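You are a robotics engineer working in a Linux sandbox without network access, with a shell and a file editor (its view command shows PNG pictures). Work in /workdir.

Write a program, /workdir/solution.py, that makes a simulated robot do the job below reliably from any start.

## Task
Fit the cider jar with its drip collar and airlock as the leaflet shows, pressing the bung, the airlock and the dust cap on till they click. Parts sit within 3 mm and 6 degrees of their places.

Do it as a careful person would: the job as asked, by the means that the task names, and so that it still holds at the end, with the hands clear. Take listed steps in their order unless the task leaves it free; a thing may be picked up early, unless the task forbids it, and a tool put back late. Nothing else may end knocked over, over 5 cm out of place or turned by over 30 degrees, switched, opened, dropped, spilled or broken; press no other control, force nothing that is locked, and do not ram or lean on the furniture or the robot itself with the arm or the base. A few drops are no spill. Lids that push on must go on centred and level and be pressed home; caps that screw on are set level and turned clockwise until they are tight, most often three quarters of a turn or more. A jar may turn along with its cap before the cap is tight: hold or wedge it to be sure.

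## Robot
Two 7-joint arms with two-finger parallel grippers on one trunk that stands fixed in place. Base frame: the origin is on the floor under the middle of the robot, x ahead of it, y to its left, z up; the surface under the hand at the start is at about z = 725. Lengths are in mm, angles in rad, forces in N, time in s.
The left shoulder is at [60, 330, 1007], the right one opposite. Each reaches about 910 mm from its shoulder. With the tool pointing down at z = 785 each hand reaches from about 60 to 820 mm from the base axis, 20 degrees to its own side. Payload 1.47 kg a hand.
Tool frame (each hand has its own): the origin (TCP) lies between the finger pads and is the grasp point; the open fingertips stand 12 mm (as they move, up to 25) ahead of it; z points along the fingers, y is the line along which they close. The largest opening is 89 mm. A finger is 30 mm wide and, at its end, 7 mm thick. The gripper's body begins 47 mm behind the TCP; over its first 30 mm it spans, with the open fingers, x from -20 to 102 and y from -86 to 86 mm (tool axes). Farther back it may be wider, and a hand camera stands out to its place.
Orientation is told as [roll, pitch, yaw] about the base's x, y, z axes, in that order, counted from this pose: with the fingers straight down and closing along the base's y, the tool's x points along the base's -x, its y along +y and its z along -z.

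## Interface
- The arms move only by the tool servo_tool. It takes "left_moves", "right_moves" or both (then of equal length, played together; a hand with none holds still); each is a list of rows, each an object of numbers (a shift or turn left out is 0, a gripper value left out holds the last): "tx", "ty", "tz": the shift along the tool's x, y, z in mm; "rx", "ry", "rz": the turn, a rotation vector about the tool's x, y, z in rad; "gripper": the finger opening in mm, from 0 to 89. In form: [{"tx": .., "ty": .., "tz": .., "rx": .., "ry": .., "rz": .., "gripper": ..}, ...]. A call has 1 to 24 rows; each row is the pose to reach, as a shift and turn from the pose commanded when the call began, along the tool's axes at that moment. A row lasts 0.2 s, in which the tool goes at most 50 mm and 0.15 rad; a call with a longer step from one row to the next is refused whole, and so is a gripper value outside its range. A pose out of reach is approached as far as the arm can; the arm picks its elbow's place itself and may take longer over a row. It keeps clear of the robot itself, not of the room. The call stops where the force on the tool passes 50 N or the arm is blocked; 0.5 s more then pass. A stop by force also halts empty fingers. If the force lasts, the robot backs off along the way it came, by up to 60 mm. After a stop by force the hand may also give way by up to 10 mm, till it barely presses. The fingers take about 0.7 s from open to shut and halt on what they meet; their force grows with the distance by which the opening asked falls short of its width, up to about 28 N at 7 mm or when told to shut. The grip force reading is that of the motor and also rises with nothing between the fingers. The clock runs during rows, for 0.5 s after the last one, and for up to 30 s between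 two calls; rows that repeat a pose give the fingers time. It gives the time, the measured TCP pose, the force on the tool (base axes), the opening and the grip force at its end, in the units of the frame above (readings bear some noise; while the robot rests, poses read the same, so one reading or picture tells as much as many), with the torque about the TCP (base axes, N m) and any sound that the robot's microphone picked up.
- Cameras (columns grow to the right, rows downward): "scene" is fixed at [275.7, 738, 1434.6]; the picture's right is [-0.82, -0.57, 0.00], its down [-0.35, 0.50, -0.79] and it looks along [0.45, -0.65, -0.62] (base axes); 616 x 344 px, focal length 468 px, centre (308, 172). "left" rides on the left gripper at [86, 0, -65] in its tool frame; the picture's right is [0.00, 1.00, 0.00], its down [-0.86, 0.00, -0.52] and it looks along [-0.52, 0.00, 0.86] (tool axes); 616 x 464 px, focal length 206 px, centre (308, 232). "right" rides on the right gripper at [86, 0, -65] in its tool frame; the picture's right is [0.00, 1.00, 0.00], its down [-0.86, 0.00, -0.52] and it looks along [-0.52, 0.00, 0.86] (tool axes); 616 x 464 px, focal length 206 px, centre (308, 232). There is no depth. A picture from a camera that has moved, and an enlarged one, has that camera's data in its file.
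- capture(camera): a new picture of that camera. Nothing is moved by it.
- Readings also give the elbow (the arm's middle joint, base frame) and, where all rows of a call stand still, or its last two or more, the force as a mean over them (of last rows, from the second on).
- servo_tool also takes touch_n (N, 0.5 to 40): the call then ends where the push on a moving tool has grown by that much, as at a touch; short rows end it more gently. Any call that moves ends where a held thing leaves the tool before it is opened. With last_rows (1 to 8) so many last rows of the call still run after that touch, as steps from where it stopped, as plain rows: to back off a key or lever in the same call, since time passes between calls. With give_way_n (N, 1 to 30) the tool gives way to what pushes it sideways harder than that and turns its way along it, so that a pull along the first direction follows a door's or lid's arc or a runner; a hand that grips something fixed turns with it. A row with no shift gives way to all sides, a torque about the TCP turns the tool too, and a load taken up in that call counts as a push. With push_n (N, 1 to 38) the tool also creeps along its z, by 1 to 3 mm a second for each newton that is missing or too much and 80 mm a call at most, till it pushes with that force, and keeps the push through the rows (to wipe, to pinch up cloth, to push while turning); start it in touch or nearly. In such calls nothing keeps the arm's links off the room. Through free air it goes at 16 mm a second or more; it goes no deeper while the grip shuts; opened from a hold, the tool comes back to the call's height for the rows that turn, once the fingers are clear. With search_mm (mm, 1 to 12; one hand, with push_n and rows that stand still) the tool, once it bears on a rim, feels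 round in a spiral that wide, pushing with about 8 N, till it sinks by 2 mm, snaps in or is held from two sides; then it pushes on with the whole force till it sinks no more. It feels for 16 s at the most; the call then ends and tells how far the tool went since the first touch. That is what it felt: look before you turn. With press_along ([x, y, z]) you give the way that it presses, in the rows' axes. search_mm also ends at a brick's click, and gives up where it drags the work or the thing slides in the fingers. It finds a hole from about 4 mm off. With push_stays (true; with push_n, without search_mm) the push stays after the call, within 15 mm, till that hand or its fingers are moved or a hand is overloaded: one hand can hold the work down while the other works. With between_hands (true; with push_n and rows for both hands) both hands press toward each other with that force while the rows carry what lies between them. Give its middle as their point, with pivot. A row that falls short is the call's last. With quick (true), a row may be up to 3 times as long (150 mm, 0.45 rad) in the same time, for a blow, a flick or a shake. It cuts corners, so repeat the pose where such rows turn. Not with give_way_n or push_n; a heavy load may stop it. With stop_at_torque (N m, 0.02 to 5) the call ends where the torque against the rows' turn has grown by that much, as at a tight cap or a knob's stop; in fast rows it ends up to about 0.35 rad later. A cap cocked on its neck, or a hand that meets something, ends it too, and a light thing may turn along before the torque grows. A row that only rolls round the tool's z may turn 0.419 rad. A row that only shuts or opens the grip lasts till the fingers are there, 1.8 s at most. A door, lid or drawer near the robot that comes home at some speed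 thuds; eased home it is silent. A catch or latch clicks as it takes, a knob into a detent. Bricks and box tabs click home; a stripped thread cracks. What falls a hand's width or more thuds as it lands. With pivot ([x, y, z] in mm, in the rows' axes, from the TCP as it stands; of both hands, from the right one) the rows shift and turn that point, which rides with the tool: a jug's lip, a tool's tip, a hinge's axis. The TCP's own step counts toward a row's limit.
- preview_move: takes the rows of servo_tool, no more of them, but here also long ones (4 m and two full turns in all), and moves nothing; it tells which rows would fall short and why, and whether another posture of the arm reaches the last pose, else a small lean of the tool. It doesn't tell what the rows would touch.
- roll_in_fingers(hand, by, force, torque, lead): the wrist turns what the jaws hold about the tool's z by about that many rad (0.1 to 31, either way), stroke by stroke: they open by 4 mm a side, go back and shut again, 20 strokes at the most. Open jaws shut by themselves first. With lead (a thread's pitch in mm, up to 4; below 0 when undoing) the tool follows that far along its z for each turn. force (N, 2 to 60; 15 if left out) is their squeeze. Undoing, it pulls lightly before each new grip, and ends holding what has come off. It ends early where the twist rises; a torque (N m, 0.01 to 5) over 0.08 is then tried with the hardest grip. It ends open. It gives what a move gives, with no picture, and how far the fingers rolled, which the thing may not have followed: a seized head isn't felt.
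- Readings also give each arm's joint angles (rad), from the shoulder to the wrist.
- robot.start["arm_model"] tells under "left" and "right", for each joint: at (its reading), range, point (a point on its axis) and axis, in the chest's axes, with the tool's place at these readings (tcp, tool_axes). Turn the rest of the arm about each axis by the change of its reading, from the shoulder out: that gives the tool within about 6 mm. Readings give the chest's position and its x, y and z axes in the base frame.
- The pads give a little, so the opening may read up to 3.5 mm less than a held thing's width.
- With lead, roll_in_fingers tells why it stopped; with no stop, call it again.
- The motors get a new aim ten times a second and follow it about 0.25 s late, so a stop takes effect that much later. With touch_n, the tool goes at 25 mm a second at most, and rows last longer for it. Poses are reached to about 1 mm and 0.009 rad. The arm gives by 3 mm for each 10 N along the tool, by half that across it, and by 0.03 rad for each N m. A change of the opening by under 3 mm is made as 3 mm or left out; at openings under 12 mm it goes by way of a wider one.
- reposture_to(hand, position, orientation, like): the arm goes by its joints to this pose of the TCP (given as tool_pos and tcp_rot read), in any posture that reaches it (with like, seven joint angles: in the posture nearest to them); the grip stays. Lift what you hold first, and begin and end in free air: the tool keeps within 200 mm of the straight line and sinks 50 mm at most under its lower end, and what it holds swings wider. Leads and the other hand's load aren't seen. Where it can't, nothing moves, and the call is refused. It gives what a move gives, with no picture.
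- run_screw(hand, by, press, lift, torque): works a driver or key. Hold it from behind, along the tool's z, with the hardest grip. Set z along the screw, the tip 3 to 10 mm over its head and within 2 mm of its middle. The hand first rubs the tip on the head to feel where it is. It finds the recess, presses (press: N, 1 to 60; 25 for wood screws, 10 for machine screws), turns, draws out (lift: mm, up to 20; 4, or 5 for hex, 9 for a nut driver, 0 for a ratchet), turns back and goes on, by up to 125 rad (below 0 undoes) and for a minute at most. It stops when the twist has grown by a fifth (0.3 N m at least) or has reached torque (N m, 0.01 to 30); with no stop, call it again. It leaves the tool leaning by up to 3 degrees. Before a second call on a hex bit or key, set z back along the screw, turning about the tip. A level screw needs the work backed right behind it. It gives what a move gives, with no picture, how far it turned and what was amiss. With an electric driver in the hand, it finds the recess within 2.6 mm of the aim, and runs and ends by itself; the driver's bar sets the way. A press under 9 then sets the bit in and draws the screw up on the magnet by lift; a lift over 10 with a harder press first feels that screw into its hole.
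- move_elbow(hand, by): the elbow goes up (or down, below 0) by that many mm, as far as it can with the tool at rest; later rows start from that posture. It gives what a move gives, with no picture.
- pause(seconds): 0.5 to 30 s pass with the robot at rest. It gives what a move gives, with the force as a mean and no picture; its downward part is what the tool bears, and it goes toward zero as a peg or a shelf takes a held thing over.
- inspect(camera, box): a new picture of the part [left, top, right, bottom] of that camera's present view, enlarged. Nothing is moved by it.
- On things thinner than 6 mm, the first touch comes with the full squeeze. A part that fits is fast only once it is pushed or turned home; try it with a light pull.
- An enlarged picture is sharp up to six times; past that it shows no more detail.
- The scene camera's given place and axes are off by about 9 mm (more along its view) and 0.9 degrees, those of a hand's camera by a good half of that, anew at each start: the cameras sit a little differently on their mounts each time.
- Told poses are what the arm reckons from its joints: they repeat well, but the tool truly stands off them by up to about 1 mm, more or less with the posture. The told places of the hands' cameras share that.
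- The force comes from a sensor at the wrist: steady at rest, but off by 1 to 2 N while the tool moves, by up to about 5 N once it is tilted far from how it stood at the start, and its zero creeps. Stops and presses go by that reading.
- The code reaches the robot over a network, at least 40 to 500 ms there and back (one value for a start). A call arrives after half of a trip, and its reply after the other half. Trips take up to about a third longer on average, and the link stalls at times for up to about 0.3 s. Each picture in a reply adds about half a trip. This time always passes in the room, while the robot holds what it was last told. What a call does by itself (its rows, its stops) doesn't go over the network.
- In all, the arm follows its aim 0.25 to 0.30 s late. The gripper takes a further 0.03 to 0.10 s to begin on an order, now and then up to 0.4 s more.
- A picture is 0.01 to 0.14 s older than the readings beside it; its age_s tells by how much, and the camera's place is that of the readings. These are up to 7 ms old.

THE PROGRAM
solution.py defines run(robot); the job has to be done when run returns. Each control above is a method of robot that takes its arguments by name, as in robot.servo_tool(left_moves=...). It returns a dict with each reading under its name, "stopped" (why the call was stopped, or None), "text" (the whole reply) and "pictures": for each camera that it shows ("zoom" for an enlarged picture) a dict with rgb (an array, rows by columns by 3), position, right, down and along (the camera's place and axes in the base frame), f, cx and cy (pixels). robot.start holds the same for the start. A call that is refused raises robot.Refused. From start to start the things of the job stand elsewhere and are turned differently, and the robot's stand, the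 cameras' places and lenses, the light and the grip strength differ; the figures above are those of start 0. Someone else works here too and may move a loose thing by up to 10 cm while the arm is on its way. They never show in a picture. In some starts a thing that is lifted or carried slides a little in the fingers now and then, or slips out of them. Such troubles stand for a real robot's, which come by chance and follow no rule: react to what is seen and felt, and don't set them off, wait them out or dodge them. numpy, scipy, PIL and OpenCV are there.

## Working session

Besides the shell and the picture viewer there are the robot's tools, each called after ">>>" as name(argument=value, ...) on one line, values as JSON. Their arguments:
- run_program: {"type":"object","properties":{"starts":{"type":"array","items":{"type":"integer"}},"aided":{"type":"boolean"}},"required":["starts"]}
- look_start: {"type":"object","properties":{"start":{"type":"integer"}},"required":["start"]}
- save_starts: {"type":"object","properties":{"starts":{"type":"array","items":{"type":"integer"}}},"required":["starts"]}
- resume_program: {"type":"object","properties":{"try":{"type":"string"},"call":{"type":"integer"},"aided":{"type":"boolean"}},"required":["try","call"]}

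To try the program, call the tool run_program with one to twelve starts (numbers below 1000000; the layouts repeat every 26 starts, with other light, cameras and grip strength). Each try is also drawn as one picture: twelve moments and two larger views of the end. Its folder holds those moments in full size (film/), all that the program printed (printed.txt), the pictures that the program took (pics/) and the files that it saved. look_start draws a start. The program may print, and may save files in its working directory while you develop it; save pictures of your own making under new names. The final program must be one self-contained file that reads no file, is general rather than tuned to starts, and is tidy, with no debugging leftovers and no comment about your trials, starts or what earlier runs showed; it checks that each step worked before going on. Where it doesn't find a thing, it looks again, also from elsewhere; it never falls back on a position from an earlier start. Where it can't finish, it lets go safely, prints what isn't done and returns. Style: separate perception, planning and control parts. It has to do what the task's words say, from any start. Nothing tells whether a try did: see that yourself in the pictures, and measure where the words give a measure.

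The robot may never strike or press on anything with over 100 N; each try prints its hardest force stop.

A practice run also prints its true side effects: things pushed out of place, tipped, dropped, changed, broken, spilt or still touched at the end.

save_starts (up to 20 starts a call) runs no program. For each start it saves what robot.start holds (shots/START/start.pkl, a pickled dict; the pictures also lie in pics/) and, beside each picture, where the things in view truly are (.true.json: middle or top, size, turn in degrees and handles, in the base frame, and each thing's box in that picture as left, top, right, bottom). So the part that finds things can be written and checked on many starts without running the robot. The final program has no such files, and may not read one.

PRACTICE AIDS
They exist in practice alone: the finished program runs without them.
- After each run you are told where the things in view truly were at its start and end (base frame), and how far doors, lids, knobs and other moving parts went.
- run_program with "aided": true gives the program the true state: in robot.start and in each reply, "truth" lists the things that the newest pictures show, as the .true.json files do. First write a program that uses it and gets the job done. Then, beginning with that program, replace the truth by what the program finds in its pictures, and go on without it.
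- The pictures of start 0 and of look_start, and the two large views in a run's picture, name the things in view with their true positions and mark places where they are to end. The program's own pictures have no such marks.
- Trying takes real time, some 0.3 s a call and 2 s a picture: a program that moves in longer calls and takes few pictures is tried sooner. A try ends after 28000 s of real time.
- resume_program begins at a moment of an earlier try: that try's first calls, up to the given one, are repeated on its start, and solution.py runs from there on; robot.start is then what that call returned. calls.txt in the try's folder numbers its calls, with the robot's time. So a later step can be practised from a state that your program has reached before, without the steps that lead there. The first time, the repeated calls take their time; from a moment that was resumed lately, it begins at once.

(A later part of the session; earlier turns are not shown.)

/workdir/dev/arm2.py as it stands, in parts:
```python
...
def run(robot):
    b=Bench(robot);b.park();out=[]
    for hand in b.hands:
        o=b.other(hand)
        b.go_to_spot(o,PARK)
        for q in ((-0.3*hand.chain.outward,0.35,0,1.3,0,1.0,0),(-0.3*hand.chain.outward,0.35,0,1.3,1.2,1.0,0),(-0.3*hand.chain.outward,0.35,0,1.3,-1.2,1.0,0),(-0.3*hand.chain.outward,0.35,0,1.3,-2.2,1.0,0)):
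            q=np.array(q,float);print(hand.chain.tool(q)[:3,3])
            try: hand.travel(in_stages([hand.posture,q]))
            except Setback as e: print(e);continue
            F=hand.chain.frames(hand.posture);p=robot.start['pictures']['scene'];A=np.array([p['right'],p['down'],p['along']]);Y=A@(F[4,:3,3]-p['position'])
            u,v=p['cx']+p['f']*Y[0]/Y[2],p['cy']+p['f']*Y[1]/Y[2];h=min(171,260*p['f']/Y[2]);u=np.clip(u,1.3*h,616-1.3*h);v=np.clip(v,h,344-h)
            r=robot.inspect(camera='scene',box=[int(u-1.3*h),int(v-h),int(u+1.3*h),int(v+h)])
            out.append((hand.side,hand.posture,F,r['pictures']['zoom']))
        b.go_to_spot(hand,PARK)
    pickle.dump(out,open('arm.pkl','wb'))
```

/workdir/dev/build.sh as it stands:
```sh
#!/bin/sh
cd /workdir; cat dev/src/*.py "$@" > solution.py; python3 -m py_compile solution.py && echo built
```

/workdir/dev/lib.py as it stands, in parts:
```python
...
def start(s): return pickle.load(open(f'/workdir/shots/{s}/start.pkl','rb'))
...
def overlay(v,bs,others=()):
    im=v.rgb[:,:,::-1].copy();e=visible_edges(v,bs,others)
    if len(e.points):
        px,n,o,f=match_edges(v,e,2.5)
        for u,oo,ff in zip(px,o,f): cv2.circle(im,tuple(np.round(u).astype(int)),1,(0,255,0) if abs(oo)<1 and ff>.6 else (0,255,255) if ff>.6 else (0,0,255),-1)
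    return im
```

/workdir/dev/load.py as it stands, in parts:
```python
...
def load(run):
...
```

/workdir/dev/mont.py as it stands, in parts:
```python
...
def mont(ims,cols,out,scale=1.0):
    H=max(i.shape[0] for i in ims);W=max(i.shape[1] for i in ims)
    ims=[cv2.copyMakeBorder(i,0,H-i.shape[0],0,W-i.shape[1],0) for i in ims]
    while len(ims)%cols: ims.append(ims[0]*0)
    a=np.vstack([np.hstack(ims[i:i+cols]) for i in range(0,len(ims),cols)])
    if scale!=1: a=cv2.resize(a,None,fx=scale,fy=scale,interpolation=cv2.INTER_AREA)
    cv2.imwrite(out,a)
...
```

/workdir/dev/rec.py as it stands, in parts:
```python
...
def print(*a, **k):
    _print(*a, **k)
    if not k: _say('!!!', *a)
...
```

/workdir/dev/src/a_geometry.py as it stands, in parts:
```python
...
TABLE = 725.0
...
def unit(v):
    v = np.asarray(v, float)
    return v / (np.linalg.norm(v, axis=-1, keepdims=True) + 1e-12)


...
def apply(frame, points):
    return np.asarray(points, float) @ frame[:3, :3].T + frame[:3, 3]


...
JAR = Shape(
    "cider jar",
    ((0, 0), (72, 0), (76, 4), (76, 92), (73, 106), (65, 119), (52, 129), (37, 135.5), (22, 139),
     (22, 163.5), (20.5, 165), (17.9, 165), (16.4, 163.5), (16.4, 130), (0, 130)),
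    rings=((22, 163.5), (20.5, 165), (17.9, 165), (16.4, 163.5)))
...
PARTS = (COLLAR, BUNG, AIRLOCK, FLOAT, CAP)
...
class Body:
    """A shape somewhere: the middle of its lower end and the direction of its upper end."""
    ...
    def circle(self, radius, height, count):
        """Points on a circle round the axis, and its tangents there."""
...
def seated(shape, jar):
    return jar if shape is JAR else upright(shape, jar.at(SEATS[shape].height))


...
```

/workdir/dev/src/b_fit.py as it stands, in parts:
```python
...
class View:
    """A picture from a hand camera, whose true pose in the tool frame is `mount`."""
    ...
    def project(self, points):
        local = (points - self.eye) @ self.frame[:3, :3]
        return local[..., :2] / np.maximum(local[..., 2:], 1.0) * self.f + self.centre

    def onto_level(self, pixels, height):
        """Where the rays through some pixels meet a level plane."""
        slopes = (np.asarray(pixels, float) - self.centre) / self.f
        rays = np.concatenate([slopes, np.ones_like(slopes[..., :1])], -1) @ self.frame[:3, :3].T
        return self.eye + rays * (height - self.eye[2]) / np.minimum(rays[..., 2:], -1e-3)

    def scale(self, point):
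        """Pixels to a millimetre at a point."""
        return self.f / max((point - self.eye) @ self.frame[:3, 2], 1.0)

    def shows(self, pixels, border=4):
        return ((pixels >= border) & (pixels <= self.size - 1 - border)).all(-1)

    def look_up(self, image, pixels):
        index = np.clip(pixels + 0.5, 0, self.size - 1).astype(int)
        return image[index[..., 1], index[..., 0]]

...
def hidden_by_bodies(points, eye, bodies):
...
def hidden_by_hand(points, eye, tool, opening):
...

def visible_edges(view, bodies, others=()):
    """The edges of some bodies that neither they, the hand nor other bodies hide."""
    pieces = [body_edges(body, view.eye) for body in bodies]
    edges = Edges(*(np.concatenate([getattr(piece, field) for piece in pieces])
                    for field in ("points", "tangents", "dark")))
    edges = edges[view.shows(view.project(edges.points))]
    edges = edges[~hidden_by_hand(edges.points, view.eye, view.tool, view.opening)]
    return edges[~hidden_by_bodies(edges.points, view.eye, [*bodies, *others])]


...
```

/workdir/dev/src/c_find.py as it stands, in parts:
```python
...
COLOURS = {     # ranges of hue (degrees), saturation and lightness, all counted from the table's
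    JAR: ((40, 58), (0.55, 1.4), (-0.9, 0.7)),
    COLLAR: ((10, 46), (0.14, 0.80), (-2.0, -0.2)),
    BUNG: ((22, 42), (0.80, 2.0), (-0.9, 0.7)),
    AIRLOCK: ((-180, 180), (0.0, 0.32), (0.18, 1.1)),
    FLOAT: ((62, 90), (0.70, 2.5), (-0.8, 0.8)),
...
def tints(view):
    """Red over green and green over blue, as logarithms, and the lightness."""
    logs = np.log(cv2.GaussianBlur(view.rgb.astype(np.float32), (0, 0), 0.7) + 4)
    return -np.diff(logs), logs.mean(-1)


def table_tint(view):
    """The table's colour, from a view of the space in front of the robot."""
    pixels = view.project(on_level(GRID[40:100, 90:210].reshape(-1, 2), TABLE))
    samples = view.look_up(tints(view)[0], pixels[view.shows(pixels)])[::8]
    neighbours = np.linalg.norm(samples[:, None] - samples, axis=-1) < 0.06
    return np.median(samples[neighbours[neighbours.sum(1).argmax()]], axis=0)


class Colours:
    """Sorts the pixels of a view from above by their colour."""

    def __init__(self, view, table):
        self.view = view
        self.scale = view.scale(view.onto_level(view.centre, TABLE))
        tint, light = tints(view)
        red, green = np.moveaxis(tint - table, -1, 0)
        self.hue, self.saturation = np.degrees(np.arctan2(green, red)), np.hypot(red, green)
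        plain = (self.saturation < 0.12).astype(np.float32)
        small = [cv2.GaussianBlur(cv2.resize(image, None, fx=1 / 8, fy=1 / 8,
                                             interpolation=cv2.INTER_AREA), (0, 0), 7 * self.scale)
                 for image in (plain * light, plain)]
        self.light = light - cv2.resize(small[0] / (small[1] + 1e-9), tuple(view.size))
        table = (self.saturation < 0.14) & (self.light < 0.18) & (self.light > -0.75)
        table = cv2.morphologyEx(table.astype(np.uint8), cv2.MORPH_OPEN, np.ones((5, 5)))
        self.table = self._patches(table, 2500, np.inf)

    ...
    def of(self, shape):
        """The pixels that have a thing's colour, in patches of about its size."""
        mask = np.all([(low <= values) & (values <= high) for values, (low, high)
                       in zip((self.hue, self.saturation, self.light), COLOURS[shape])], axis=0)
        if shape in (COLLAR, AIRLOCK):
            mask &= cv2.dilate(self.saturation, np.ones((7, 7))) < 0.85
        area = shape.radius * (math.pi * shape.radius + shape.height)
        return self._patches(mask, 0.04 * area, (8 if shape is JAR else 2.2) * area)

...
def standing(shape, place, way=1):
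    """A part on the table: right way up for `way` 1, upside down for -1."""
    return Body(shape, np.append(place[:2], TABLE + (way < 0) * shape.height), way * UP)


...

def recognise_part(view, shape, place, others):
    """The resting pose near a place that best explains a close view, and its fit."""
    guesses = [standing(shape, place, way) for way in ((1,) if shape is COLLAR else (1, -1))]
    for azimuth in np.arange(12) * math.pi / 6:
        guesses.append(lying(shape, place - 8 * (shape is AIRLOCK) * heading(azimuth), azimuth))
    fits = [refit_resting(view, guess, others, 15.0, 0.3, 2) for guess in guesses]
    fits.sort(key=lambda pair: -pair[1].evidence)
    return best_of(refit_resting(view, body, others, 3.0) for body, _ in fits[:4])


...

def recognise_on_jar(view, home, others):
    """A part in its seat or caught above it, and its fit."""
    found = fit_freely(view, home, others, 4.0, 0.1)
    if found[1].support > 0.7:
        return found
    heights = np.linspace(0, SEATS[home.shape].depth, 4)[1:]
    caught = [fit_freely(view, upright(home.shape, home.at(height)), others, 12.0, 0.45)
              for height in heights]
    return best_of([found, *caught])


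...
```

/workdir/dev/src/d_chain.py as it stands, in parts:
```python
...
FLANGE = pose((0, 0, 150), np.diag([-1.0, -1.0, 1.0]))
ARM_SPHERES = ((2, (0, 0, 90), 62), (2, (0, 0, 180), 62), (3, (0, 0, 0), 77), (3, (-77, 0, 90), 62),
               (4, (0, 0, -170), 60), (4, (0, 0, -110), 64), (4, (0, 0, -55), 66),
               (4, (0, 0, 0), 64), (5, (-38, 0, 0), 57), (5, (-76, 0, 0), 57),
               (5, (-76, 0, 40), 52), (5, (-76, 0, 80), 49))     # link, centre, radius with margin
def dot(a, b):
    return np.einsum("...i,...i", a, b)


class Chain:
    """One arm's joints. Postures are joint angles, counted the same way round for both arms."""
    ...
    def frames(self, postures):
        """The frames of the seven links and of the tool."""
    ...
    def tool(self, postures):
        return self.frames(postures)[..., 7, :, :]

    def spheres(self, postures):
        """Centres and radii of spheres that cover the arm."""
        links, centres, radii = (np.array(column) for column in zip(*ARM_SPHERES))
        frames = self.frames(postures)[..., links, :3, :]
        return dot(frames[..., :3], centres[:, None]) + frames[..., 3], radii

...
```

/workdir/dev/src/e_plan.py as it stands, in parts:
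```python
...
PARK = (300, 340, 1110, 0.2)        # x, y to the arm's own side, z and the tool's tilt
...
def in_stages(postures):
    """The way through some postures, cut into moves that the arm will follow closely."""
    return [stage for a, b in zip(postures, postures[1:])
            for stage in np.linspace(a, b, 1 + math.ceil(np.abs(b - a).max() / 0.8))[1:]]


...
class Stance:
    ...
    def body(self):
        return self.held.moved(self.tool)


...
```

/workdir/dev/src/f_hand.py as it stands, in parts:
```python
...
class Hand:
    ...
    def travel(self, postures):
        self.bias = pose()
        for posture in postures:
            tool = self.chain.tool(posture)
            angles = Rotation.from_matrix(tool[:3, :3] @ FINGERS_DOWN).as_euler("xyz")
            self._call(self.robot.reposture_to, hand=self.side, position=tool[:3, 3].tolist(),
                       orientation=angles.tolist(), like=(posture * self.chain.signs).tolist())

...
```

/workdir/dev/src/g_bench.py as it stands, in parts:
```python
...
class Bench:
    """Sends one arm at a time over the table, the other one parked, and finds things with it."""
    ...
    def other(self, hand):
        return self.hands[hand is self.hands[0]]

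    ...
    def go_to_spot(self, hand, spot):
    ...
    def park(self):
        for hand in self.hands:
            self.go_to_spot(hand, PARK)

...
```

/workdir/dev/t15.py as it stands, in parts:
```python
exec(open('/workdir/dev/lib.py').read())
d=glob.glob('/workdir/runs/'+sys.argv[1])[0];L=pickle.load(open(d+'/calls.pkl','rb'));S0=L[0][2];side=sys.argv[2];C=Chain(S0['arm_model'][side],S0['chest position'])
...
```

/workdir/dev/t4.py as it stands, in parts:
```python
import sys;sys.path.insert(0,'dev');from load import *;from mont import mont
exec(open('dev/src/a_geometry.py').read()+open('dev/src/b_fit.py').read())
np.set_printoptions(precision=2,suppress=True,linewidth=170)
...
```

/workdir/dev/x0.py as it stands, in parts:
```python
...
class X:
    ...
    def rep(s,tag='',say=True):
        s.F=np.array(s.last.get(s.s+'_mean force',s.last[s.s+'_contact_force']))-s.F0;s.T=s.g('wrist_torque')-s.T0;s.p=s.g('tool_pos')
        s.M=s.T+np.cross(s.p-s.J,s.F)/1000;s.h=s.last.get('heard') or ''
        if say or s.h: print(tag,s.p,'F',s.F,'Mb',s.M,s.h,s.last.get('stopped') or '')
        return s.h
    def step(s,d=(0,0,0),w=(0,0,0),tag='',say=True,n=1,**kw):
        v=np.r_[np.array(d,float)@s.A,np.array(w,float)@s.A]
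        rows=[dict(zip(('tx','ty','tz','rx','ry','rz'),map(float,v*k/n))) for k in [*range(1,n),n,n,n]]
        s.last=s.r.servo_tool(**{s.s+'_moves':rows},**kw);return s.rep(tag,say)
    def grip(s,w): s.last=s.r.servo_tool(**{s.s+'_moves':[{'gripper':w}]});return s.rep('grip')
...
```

>>> run_program(starts=[22])

```text
start 22: the program ran to its end; ended at 59 s after 39 calls; force stops 0; side effects: none; picture: runs/033_start22/film.png
truly, at the start (base frame, mm): cider jar middle [522.0, 83.0, 807.0], turned -107.0 degrees; drip collar middle [634.0, 339.0, 733.0], turned -73.0 degrees; float middle [744.0, 15.0, 745.0], turned 145.0 degrees; bung middle [603.0, 248.0, 742.0], turned -81.0 degrees; airlock middle [588.0, -172.0, 743.0], turned 4.0 degrees; dust cap middle [607.0, -55.0, 732.0], turned -107.0 degrees; airlock holder middle [690.0, -90.0, 739.0], turned -90.0 degrees
truly, at the end (base frame, mm): cider jar middle [522.0, 83.0, 807.0], turned -107.0 degrees; drip collar middle [634.0, 339.0, 733.0], turned -73.0 degrees; float middle [744.0, 15.0, 745.0], turned 145.0 degrees; bung middle [603.0, 248.0, 742.0], turned -81.0 degrees; airlock middle [588.0, -172.0, 743.0], turned 4.0 degrees; dust cap middle [607.0, -55.0, 732.0], turned -107.0 degrees
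[ 710.52306175  128.76963579 1132.71572402]
[ 764.4988384   274.78612459 1238.72853369]
[ 672.62408117  -22.2199888  1238.72853369]
[ 690.70006945   -6.24376143 1396.81595857]
[ 710.52306175 -128.76963579 1132.71572402]
[ 672.62408117   22.2199888  1238.72853369]
[ 764.4988384  -274.78612459 1238.72853369]
[ 770.39673876 -251.39390442 1396.81595857]
```

```bash
cd /workdir; cat > dev/arm3.py <<'E'
exec(open('/workdir/dev/lib.py').read())
ims=[]
for side,q,F,d in pickle.load(open('/workdir/runs/033_start22/arm.pkl','rb')):
    im=np.ascontiguousarray(d['rgb'][:,:,::-1]).copy();A=np.array([d['right'],d['down'],d['along']])
    def P(p):
        Y=A@(p-d['position']);return (int(d['cx']+d['f']*Y[0]/Y[2]),int(d['cy']+d['f']*Y[1]/Y[2])),d['f']/Y[2]
    for k,c,r in ARM_SPHERES:
        u,s=P(apply(F[k],c));cv2.circle(im,u,int(r*s),(0,0,255),1)
    o,_=P(F[4,:3,3])
    for a,col in((0,(255,0,0)),(1,(0,255,0))): cv2.line(im,o,P(F[4,:3,3]+100*F[4,:3,a])[0],col,2)
    cv2.putText(im,side+' %.1f'%q[4],(5,20),0,.6,(0,255,255),2);ims.append(im)
print(ims[0].shape);mont(ims,4,'/workdir/dev/a.png',0.8)
E
python3 dev/arm3.py
```

```text
(344, 616, 3)
```

View /workdir/dev/a.png

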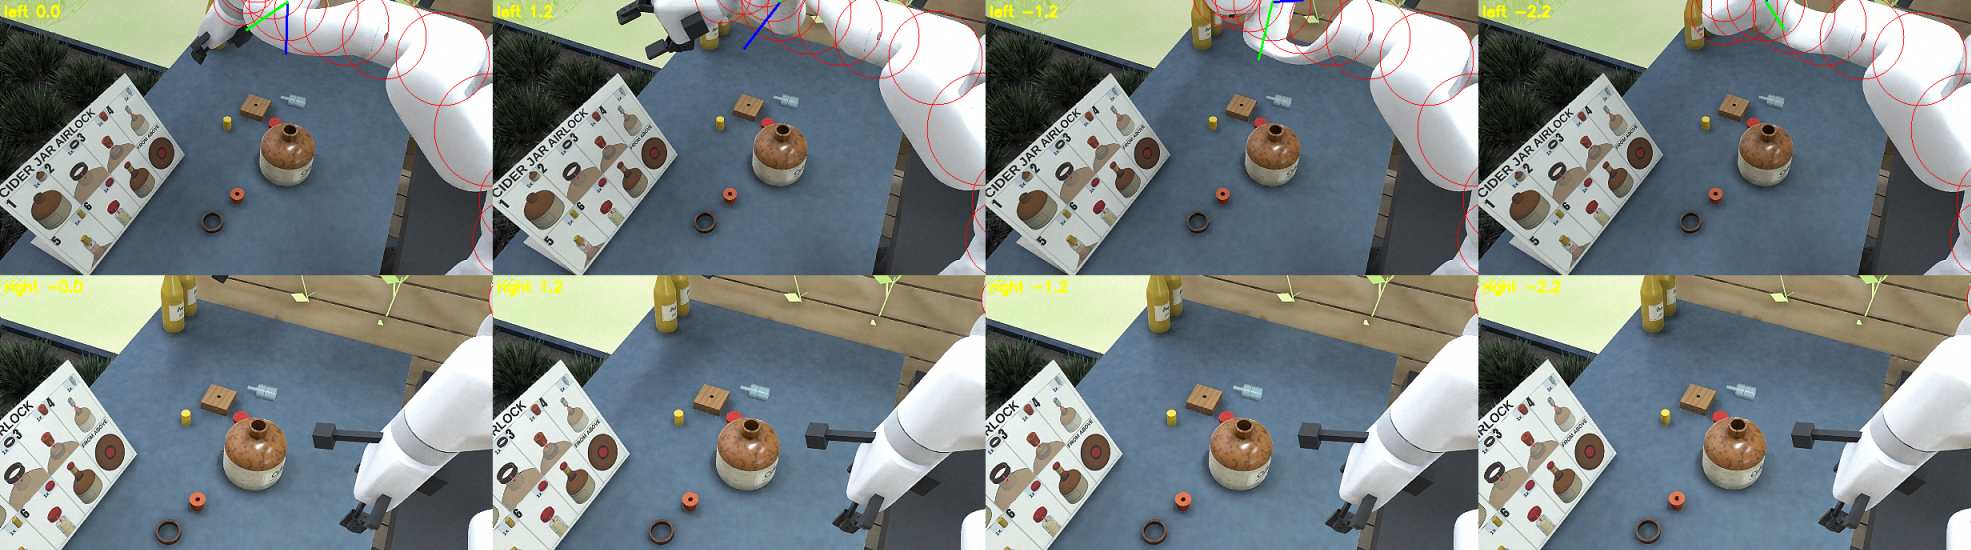

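```bash
cd /workdir; cat > dev/arm2.py <<'E'
import pickle
def run(robot):
    b=Bench(robot);b.park();out=[]
    for hand in b.hands:
        o=b.other(hand)
        b.go_to_spot(o,PARK)
        q1=-0.35 if hand.side=='left' else 0.75
        for q5 in (0,1.2,-1.2,-2.4):
            q=np.array((q1,0.62,0,1.25,q5,-0.9 if abs(q5)<2 else 0.6,0),float);print(hand.chain.tool(q)[:3,3],hand.chain.frames(q)[4,:3,3])
            try: hand.travel(in_stages([hand.posture,q]))
            except Setback as e: print(e);continue
            F=hand.chain.frames(hand.posture);p=robot.start['pictures']['scene'];A=np.array([p['right'],p['down'],p['along']]);Y=A@(apply(F[4],(0,0,-80))-p['position'])
            u,v=p['cx']+p['f']*Y[0]/Y[2],p['cy']+p['f']*Y[1]/Y[2];h=min(171,170*p['f']/Y[2]);u=np.clip(u,1.7*h,616-1.7*h);v=np.clip(v,h,344-h)
            r=robot.inspect(camera='scene',box=[int(u-1.7*h),int(v-h),int(u+1.7*h),int(v+h)])
            out.append((hand.side,hand.posture,F,r['pictures']['zoom']))
        b.go_to_spot(hand,PARK)
    pickle.dump(out,open('arm.pkl','wb'))
E
dev/build.sh dev/arm2.py; python3 - <<'E'
exec(open('/workdir/dev/lib.py').read())
S=start(22)
for side,q1 in(('left',-.35),('right',.75)):
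    C=Chain(S['arm_model'][side],S['chest position'])
    for q5 in (0,1.2,-1.2,-2.4):
        q=np.array((q1,0.62,0,1.25,q5,-0.9 if abs(q5)<2 else 0.6,0),float);print(C.tool(q)[:3,3],C.frames(q)[4,:3,3])
E
```

```text
built
[ 740.     81.78 1390.58] [ 588.96  136.91 1188.26]
[ 620.56 -113.47 1243.91] [ 588.96  136.91 1188.26]
[ 774.43  308.06 1243.91] [ 588.96  136.91 1188.26]
[ 808.36    1.64 1169.6 ] [ 588.96  136.91 1188.26]
[ 589.66  163.43 1390.58] [ 472.01   53.83 1188.26]
[ 709.49  -31.58 1243.91] [ 472.01   53.83 1188.26]
[ 403.62  296.75 1243.91] [ 472.01   53.83 1188.26]
[ 692.09  188.01 1169.6 ] [ 472.01   53.83 1188.26]
```

```bash
cd /workdir; sed -i 's/q=np.array((q1,0.62,0,1.25,q5,-0.9 if abs(q5)<2 else 0.6,0),float)/q=np.array((q1,0.7,0,1.3,q5,-0.6 if abs(q5)<2 else 0.6,0),float);q[3]=1.7/; s/q1=-0.35 if/q1=-0.45 if/' dev/arm2.py; dev/build.sh dev/arm2.py; python3 - <<'E'
exec(open('/workdir/dev/lib.py').read())
S=start(22)
for side,q1 in(('left',-.45),('right',.75)):
    C=Chain(S['arm_model'][side],S['chest position'])
    for q5 in (0,1.2,-1.2,-2.4):
        q=np.array((q1,0.7,0,1.7,q5,-0.6 if abs(q5)<2 else 0.6,0),float);print(C.tool(q)[:3,3],C.frames(q)[4,:3,3])
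E
```

```text
built
[ 758.04   -7.19 1015.16] [525.9  104.95 997.27]
[ 590.46 -135.53  928.08] [525.9  104.95 997.27]
[754.4  203.85 928.08] [525.9  104.95 997.27]
[691.01 -32.38 853.52] [525.9  104.95 997.27]
[ 627.21  198.41 1015.16] [438.58  22.68 997.27]
[686.11  -4.28 928.08] [438.58  22.68 997.27]
[429.2  271.5  928.08] [438.58  22.68 997.27]
[626.41 126.82 853.52] [438.58  22.68 997.27]
```

```bash
cd /workdir; sed -i 's/(q1,0.7,0,1.3/(q1,0.56,0,1.3/; s/for q5 in (0,1.2,-1.2,-2.4)/for q5 in (0,0.9,-0.9)/' dev/arm2.py; dev/build.sh dev/arm2.py
```

```text
built
```

>>> run_program(starts=[22], aided=true)

```text
start 22: the program ran to its end; ended at 53 s after 35 calls; force stops 0; side effects: none; picture: runs/034_start22/film.png
truly, at the start (base frame, mm): cider jar middle [522.0, 83.0, 807.0], turned -107.0 degrees; drip collar middle [634.0, 339.0, 733.0], turned -73.0 degrees; float middle [744.0, 15.0, 745.0], turned 145.0 degrees; bung middle [603.0, 248.0, 742.0], turned -81.0 degrees; airlock middle [588.0, -172.0, 743.0], turned 4.0 degrees; dust cap middle [607.0, -55.0, 732.0], turned -107.0 degrees; airlock holder middle [690.0, -90.0, 739.0], turned -90.0 degrees
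truly, at the end (base frame, mm): cider jar middle [522.0, 83.0, 807.0], turned -107.0 degrees; drip collar middle [634.0, 339.0, 733.0], turned -73.0 degrees; float middle [744.0, 15.0, 745.0], turned 145.0 degrees; bung middle [603.0, 248.0, 742.0], turned -81.0 degrees; airlock middle [588.0, -172.0, 743.0], turned 4.0 degrees; dust cap middle [607.0, -55.0, 732.0], turned -107.0 degrees
[ 750.20726557   -3.40811596 1123.25946401] [ 522.5846678   106.54613294 1069.56573876]
[ 637.50695987 -124.86093689 1064.21458789] [ 522.5846678   106.54613294 1069.56573876]
[ 775.28889501  160.36935039 1064.21458789] [ 522.5846678   106.54613294 1069.56573876]
[ 620.85135053  192.48713271 1123.25946401] [ 435.88887949   20.17674946 1069.56573876]
[ 693.21229704   43.43667133 1064.21458789] [ 435.88887949   20.17674946 1069.56573876]
[ 477.29287342  275.21022662 1064.21458789] [ 435.88887949   20.17674946 1069.56573876]
```

```bash
cd /workdir; sed -i 's/033_start22/034_start22/; s/mont(ims,4,/mont(ims,3,/; s/,0.8)$/,1.0)/' dev/arm3.py; python3 dev/arm3.py
```

```text
(344, 616, 3)
```

View /workdir/dev/a.png

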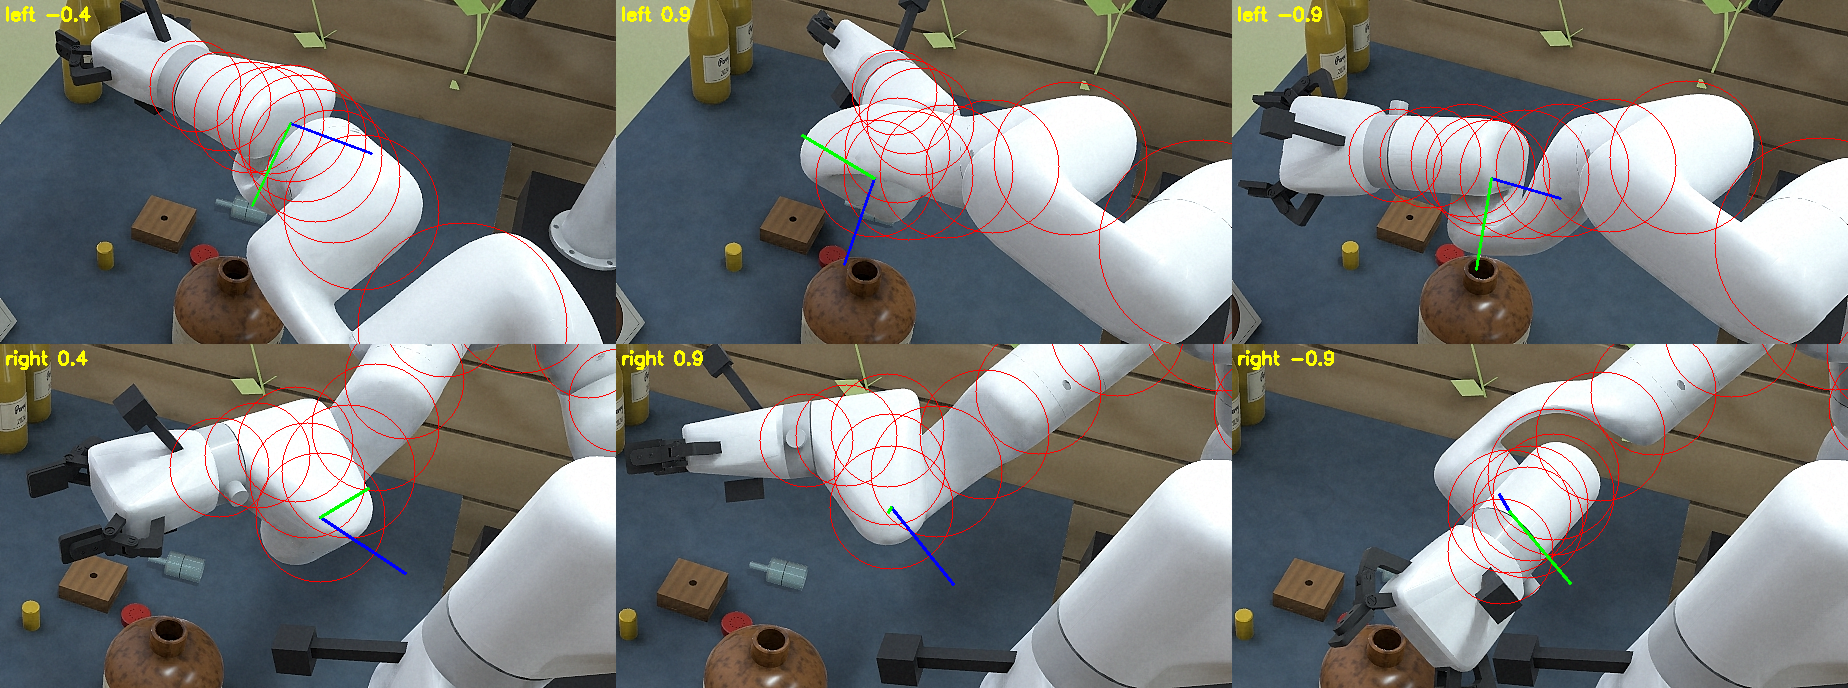

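```bash
cd /workdir; python3 - <<'E'
import re
p='dev/src/d_chain.py';s=open(p).read()
a=s.index('ARM_SPHERES =');b=s.index('\n\n\ndef dot')
s=s[:a]+'''ARM_SPHERES = (     # link, centre (y toward the arm's own side) and radius with a margin
    (2, (0, 0, 90), 62), (2, (10, 25, 190), 72), (3, (0, 0, 0), 77), (3, (0, 55, 0), 60),
    (3, (-77, 0, 90), 62), (4, (0, 0, -170), 60), (4, (0, 15, -115), 62), (4, (0, 55, -65), 48),
    (4, (0, 0, -55), 60), (4, (0, 55, 0), 52), (4, (0, 0, 0), 64), (5, (-38, 0, 0), 57),
    (5, (-76, 0, 0), 57), (5, (-76, 0, 40), 52), (5, (-76, 0, 80), 49))'''+s[b:]
s=s.replace('''        return dot(frames[..., :3], centres[:, None]) + frames[..., 3], radii''','''        centres = centres * (1, self.outward, 1)
        return dot(frames[..., :3], centres[:, None]) + frames[..., 3], radii''')
open(p,'w').write(s)
p='dev/src/c_find.py';s=open(p).read()
s=s.replace('''class Colours:
    """Sorts the pixels of a view from above by their colour."""

    def __init__(self, view, table):
        self.view = view
        self.scale = view.scale(view.onto_level(view.centre, TABLE))
        tint, light = tints(view)
        red, green = np.moveaxis(tint - table, -1, 0)
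        self.hue, self.saturation = np.degrees(np.arctan2(green, red)), np.hypot(red, green)
''','''def hue_and_saturation(tint):
    red, green = np.moveaxis(tint, -1, 0)
    return np.degrees(np.arctan2(green, red)), np.hypot(red, green)


def has_colour(shape, *channels):
    return np.all([(low <= values) & (values <= high)
                   for values, (low, high) in zip(channels, COLOURS[shape])], axis=0)


def colour_share(view, table, body, others):
    """The share of a body's visible surface that has its colour."""
    corners = np.array(body.shape.profile, float)
    middles = (corners + np.roll(corners, 1, axis=0)) / 2
    points = np.vstack([body.circle(r, z, 30)[0] for r, z in middles if r > 0])
    points = points[in_sight(view, points, [body, *others])]
    if not len(points):
        return 0.0
    tint = view.look_up(tints(view)[0], view.project(points)) - table
    return has_colour(body.shape, *hue_and_saturation(tint)).mean()


class Colours:
    """Sorts the pixels of a view from above by their colour."""

    def __init__(self, view, table):
        self.view = view
        self.scale = view.scale(view.onto_level(view.centre, TABLE))
        tint, light = tints(view)
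        self.hue, self.saturation = hue_and_saturation(tint - table)
''')
s=s.replace('''        mask = np.all([(low <= values) & (values <= high) for values, (low, high)
                       in zip((self.hue, self.saturation, self.light), COLOURS[shape])], axis=0)
''','''        mask = has_colour(shape, self.hue, self.saturation, self.light)
''')
open(p,'w').write(s)
p='dev/src/b_fit.py';s=open(p).read()
s=s.replace('''def visible_edges(view, bodies, others=()):''','''def in_sight(view, points, bodies):
    """Which points lie in the picture with neither the hand nor some bodies before them."""
    seen = view.shows(view.project(points)) & ~hidden_by_hand(points, view.eye, view.tool, view.opening)
    seen[seen] = ~hidden_by_bodies(points[seen], view.eye, bodies)
    return seen


def visible_edges(view, bodies, others=()):''')
s=s.replace('''    edges = edges[view.shows(view.project(edges.points))]
    edges = edges[~hidden_by_hand(edges.points, view.eye, view.tool, view.opening)]
    return edges[~hidden_by_bodies(edges.points, view.eye, [*bodies, *others])]''','''    return edges[in_sight(view, edges.points, [*bodies, *others])]''')
open(p,'w').write(s)
E
cat >> dev/lib.py <<'E'
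import re
class Run:
    def __init__(s,d):
        s.d=d;s.L=pickle.load(open(d+'/calls.pkl','rb'));s.V={i:(side,v) for i,side,v in pickle.load(open(d+'/views.pkl','rb'))};s.tr=open(d+'/trace.txt').read().split('\n');s.tint={}
        for i,(side,v) in s.V.items():
            if side not in s.tint: s.tint[side]=table_tint(s.view(i))
    def view(s,i):
        side,v=s.V[i];w=View.__new__(View);w.__dict__.update(v);f=glob.glob(s.d+'/pics/%03d_*.png'%i);assert len(f)==1,f
        w.rgb=cv2.imread(f[0])[:,:,::-1].copy();w.side=side;return w
    def truth(s,i): return {t['name']:t for t in s.L[i][2].get('truth',[])}
    def fits(s,name):
        for l in s.tr:
            m=re.match(r' *(\d+) +'+name+r' (.*?) \[(.*?)\] \[(.*?)\] sup (\S+) n (\d+) ev (\S+)(.*)',l)
            if m:
                sh=[x for x in (JAR,)+PARTS if x.name==m.group(2)][0];c=np.array(m.group(3).split(),float);a=unit(np.array(m.group(4).split(),float))
                e=re.search(r'ERR \[(.*?)\]',m.group(8))
                yield int(m.group(1)),Body(sh,c-a*sh.height/2,a),float(m.group(5)),int(m.group(6)),np.array(e.group(1).split(),float) if e else None
def runs(pat): return [Run(d) for d in sorted(glob.glob('/workdir/runs/'+pat))]
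E
cat > dev/t18.py <<'E'
exec(open('/workdir/dev/lib.py').read())
res={}
for R in runs(sys.argv[1]):
    for name in('recognise_on_jar','recognise_part'):
        for i,b,sup,n,err in R.fits(name):
            v=R.view(i);T=R.truth(i);J=standing(JAR,np.array((T.get('cider jar') or R.truth(0)['cider jar'])['centre'],float))
            st=[seated(s,J) for s in (JAR,)+PARTS[:PARTS.index(b.shape)]]
            ok=err is not None and np.linalg.norm(err)<6
            res.setdefault((name,b.shape.name,ok),[]).append((sup,n,colour_share(v,R.tint[v.side],b,st)))
for k in sorted(res):
    a=np.array(res[k]);print(k,len(a),'sup',np.percentile(a[:,0],[0,50,100]),'n',np.percentile(a[:,1],[0,50,100]),'col',np.percentile(a[:,2],[0,10,50,100]))
E
OMP_NUM_THREADS=1 python3 dev/t18.py '029_*'
```

```text
Traceback (most recent call last):
  File "/workdir/dev/t18.py", line 3, in <module>
    for R in runs(sys.argv[1]):
             ~~~~^^^^^^^^^^^^^
  File "<string>", line 52, in runs
  File "<string>", line 40, in __init__
  File "<string>", line 42, in view
AssertionError: []
```

```bash
cd /workdir; ls runs/029_start0/pics/*.png | wc -l; ls runs/029_start0/pics/*.png | head -20 | xargs -n1 basename | tr '\n' ' '; python3 -c "
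import pickle
V=pickle.load(open('runs/029_start0/views.pkl','rb'));print(len(V),[v[0] for v in V][:20])"; grep -E 'capture|inspect' runs/029_start0/calls.txt | head -20 | tr '\n' ';'
```

```text
63
000_left.png 000_right.png 000_scene.png 013_zoom.png 015_zoom.png 020_zoom.png 022_zoom.png 026_left.png 030_left.png 032_left.png 036_left.png 041_right.png 044_right.png 047_right.png 050_right.png 057_zoom.png 061_zoom.png 066_zoom.png 069_zoom.png 074_zoom.png 56 [21, 24, 26, 29, 33, 36, 38, 41, 46, 49, 53, 55, 59, 62, 63, 65, 67, 73, 76, 80]
10 15.9 s inspect;12 17.6 s inspect;16 23.7 s inspect;18 25.4 s inspect;21 30.0 s capture;24 34.7 s capture;26 36.8 s capture;29 41.3 s capture;33 46.9 s capture;36 51.5 s capture;38 54.3 s capture;41 58.8 s capture;46 67.9 s inspect;49 74.5 s inspect;53 82.9 s inspect;55 87.4 s inspect;59 92.9 s inspect;62 97.8 s inspect;63 98.7 s inspect;65 102.6 s inspect;
```

```bash
cd /workdir; python3 - <<'E'
p='dev/lib.py';s=open(p).read()
s=s.replace("s.tint={}\n","s.tint={}\n        fs=sorted(glob.glob(d+'/pics/*.png'),key=lambda f:int(f.split('/')[-1].split('_')[0]))[3:];ids=[i for i,l in enumerate(s.L) if l[0] in('capture','inspect')];s.F=dict(zip(ids,fs));assert len(ids)==len(fs),(d,len(ids),len(fs))\n")
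s=s.replace("f=glob.glob(s.d+'/pics/%03d_*.png'%i);assert len(f)==1,f","f=[s.F[i]]")
open(p,'w').write(s)
E
OMP_NUM_THREADS=1 python3 dev/t18.py '029_*'
```

```text
('recognise_on_jar', 'airlock', np.False_) 28 sup [0.44 0.56 0.6 ] n [196. 210. 228.] col [0.   0.   0.   0.04]
('recognise_on_jar', 'airlock', np.True_) 10 sup [0.81 0.85 0.87] n [139.  241.5 248. ] col [0.62 0.65 0.84 1.  ]
('recognise_on_jar', 'bung', np.True_) 15 sup [0.79 0.84 0.89] n [140. 148. 151.] col [0.8  0.81 0.93 0.99]
('recognise_on_jar', 'drip collar', np.True_) 12 sup [0.71 0.75 0.83] n [247. 273. 295.] col [0.87 0.92 0.94 0.99]
('recognise_on_jar', 'dust cap', np.True_) 16 sup [0.66 0.82 0.88] n [131.  173.5 175. ] col [0.86 0.87 0.91 1.  ]
('recognise_on_jar', 'float', np.False_) 28 sup [0.63 0.68 0.72] n [134.  140.5 146. ] col [0. 0. 0. 0.]
('recognise_on_jar', 'float', np.True_) 8 sup [0.83 0.89 0.91] n [ 60.  96. 132.] col [0.85 0.91 0.98 1.  ]
('recognise_part', 'airlock', np.False_) 17 sup [0.   0.53 0.88] n [  0.  29. 110.] col [0.75 0.91 1.   1.  ]
('recognise_part', 'airlock', np.True_) 20 sup [0.62 0.76 0.85] n [219.  294.5 300. ] col [1. 1. 1. 1.]
('recognise_part', 'bung', np.True_) 12 sup [0.86 0.91 0.95] n [121.  162.5 167. ] col [0.76 0.78 0.85 0.96]
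('recognise_part', 'drip collar', np.True_) 13 sup [0.71 0.82 0.95] n [394. 397. 398.] col [1. 1. 1. 1.]
('recognise_part', 'dust cap', np.True_) 8 sup [0.77 0.86 0.93] n [176. 177. 179.] col [0.61 0.75 0.92 0.96]
('recognise_part', 'float', np.True_) 11 sup [0.87 0.9  0.96] n [150. 151. 152.] col [0.49 0.49 0.81 0.95]
```

```bash
cd /workdir; grep -E 'recognise_part airlock' runs/029_start4/trace.txt | cut -c1-170; python3 - <<'E'
exec(open('/workdir/dev/lib.py').read())
R=Run('/workdir/runs/029_start4');print(R.truth(0).keys());print([ (k,t['centre']) for k,t in R.truth(0).items()]);ims=[]
for i,b,sup,n,err in list(R.fits('recognise_part'))[3:9]:
    ims.append(overlay(R.view(i),[b]))
for i in sorted(R.V):
    if 161<i<191 and R.L[i][0]=='capture' and len(ims)<12: ims.append(R.view(i).rgb[:,:,::-1].copy())
mont(ims,4,'/workdir/dev/a.png',0.7)
E
```

```text
148     recognise_part airlock [835.03  50.93 743.37] [-0.68  0.73  0.  ] sup 0.83 n 300 ev 114  ERR [ 2.03 -1.07  0.37] 2.6s
197     recognise_part airlock [628.37 125.26 743.96] [-0.03 -1.    0.  ] sup 0.53 n 21 ev 2  ERR [-169.63  -64.74    0.96] 2.0s
198     recognise_part airlock [608.04 164.75 744.44] [-0.87  0.48  0.  ] sup 0.65 n 68 ev 14  ERR [-189.96  -25.25    1.44] 2.1s
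201     recognise_part airlock [528.01 146.85 743.28] [-0.34 -0.94  0.  ] sup 0.46 n 20 ev 0  ERR [-269.99  -43.15    0.28] 2.5s
206     recognise_part airlock [625.    88.33 767.5 ] [0. 0. 1.] sup 0.00 n 0 ev -0  ERR [-173.   -101.67   24.5 ] 1.0s
210     recognise_part airlock [616.9  156.77 767.83] [0. 0. 1.] sup 0.74 n 51 ev 15  ERR [-181.1   -33.23   24.83] 2.2s
211     recognise_part airlock [523.86 149.28 742.7 ] [-0.3  -0.95  0.  ] sup 0.36 n 98 ev -9  ERR [-274.14  -40.72   -0.3 ] 2.3s
214     recognise_part airlock [605.58 102.54 743.47] [ 0.82 -0.57  0.  ] sup 0.88 n 73 ev 31  ERR [-192.42  -87.46    0.47] 1.1s
361     recognise_part airlock [626.26  96.79 743.34] [0.15 0.99 0.  ] sup 0.58 n 29 ev 4  ERR [-171.74  -93.21    0.34] 1.4s
362     recognise_part airlock [619.27 158.84 767.7 ] [0. 0. 1.] sup 0.57 n 85 ev 10  ERR [-178.73  -31.16   24.7 ] 1.5s
365     recognise_part airlock [520.95 105.96 743.42] [ 0.46 -0.89  0.  ] sup 0.35 n 17 ev -2  ERR [-277.05  -84.04    0.42] 1.5s
370     recognise_part airlock [625.    88.33 767.5 ] [0. 0. 1.] sup 0.00 n 0 ev -0  ERR [-173.   -101.67   24.5 ] 0.7s
374     recognise_part airlock [601.27 136.72 743.22] [0.69 0.72 0.  ] sup 0.72 n 77 ev 21  ERR [-196.73  -53.28    0.22] 2.0s
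522     recognise_part airlock [598.39  92.53 743.7 ] [0.99 0.12 0.  ] sup 0.47 n 20 ev 0  ERR [-199.61  -97.47    0.7 ] 2.3s
523     recognise_part airlock [622.17 155.04 767.16] [0. 0. 1.] sup 0.57 n 85 ev 10  ERR [-175.83  -34.96   24.16] 2.3s
526     recognise_part airlock [521.29 127.87 743.57] [0.43 0.9  0.  ] sup 0.00 n 0 ev -0  ERR [-276.71  -62.13    0.57] 2.1s
531     recognise_part airlock [625.    88.33 767.5 ] [0. 0. 1.] sup 0.00 n 0 ev -0  ERR [-173.   -101.67   24.5 ] 1.4s
535     recognise_part airlock [607.41 131.12 743.71] [0.72 0.69 0.  ] sup 0.80 n 110 ev 38  ERR [-190.59  -58.88    0.71] 2.4s
dict_keys(['cider jar', 'drip collar', 'float', 'bung', 'airlock', 'dust cap'])
[('cider jar', [574.0, 118.0, 807.0]), ('drip collar', [656.0, 299.0, 733.0]), ('float', [547.0, -35.0, 745.0]), ('bung', [716.0, 48.0, 742.0]), ('airlock', [833.0, 52.0, 743.0]), ('dust cap', [494.0, -207.0, 732.0])]
```

View /workdir/dev/a.png

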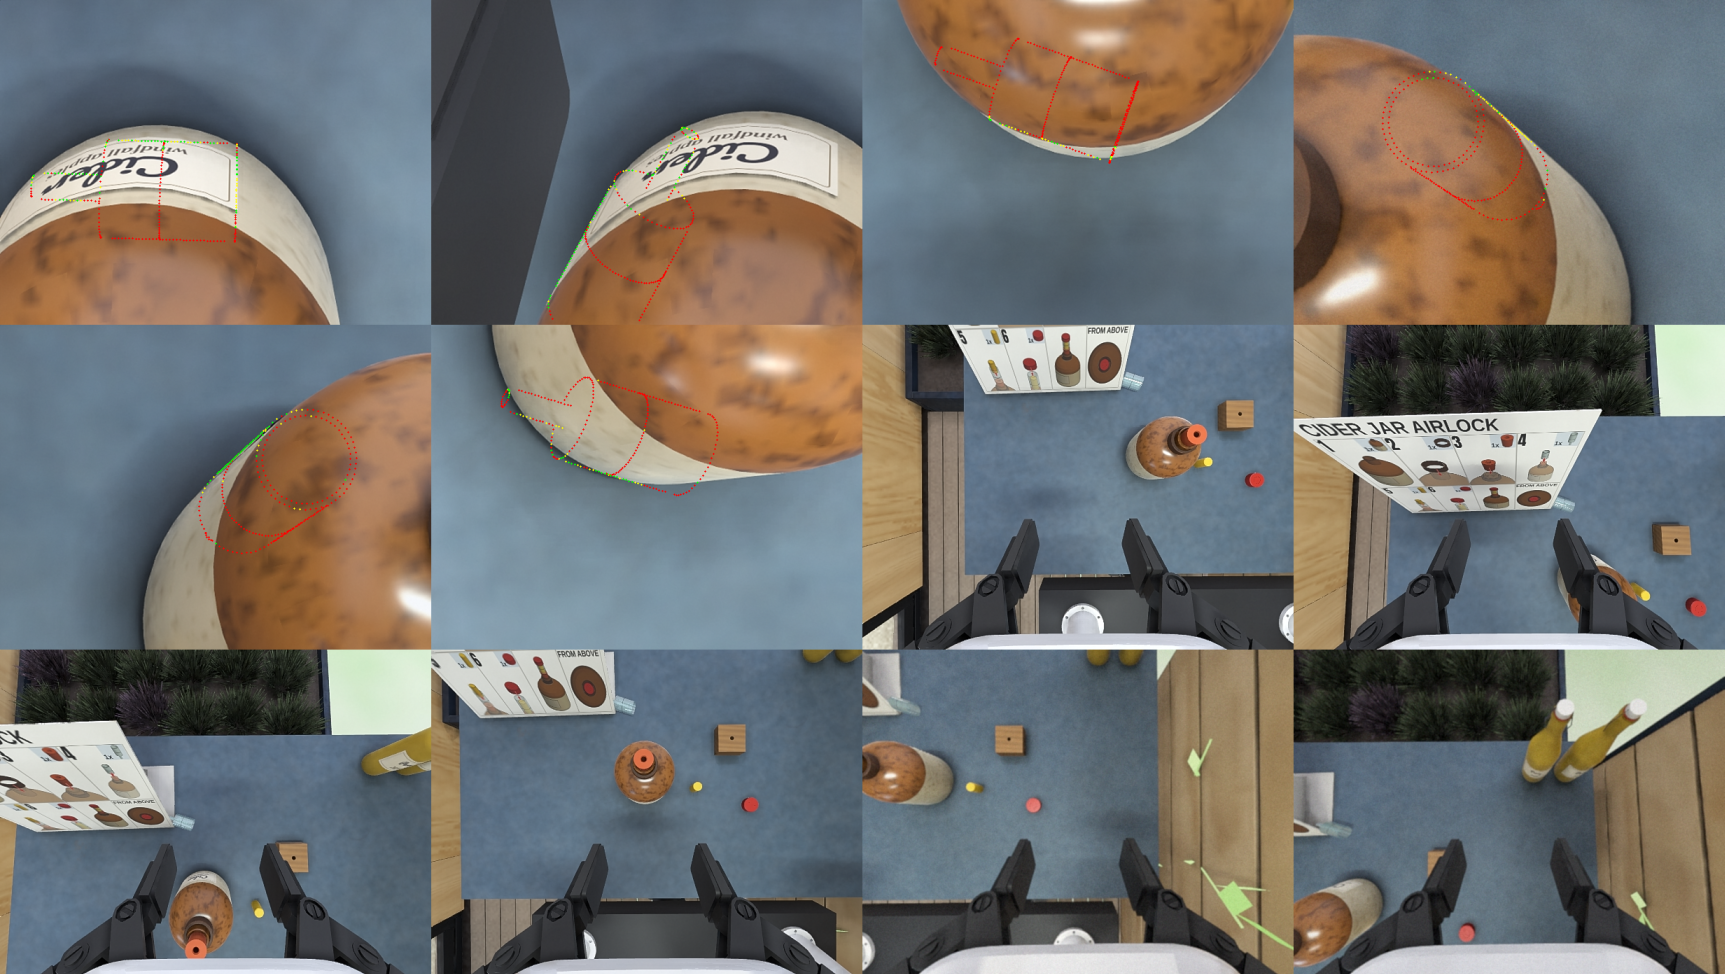

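```bash
cd /workdir; cat dev/x0.py > solution.py; cat >> solution.py <<'E'
def run(robot):
    x=X(robot,'right',(599,141),(-0.28,-0.59,-1.11),(0.09,-0.09,0.08))
    def tr(): print('     ',[(t['centre'],t.get('tilt')) for t in x.last['truth'] if t['name'] in ('bung','airlock')])
    x.rep();tr()
    x.step((.7,.7,-3));tr();x.step();tr()
    for k in range(14):
        h=x.step((.25*x.F[0],.25*x.F[1],.7),tag='up');tr()
        if h: break
    if not h:
      for k in range(34):
        h=x.step((.2*x.F[0]-.12,.2*x.F[1]-.12,-1.2),tag='down');tr()
        if h or x.F[2]>34: break
    x.grip(51);x.step();x.truth()
E
```

```text
(no output)
```

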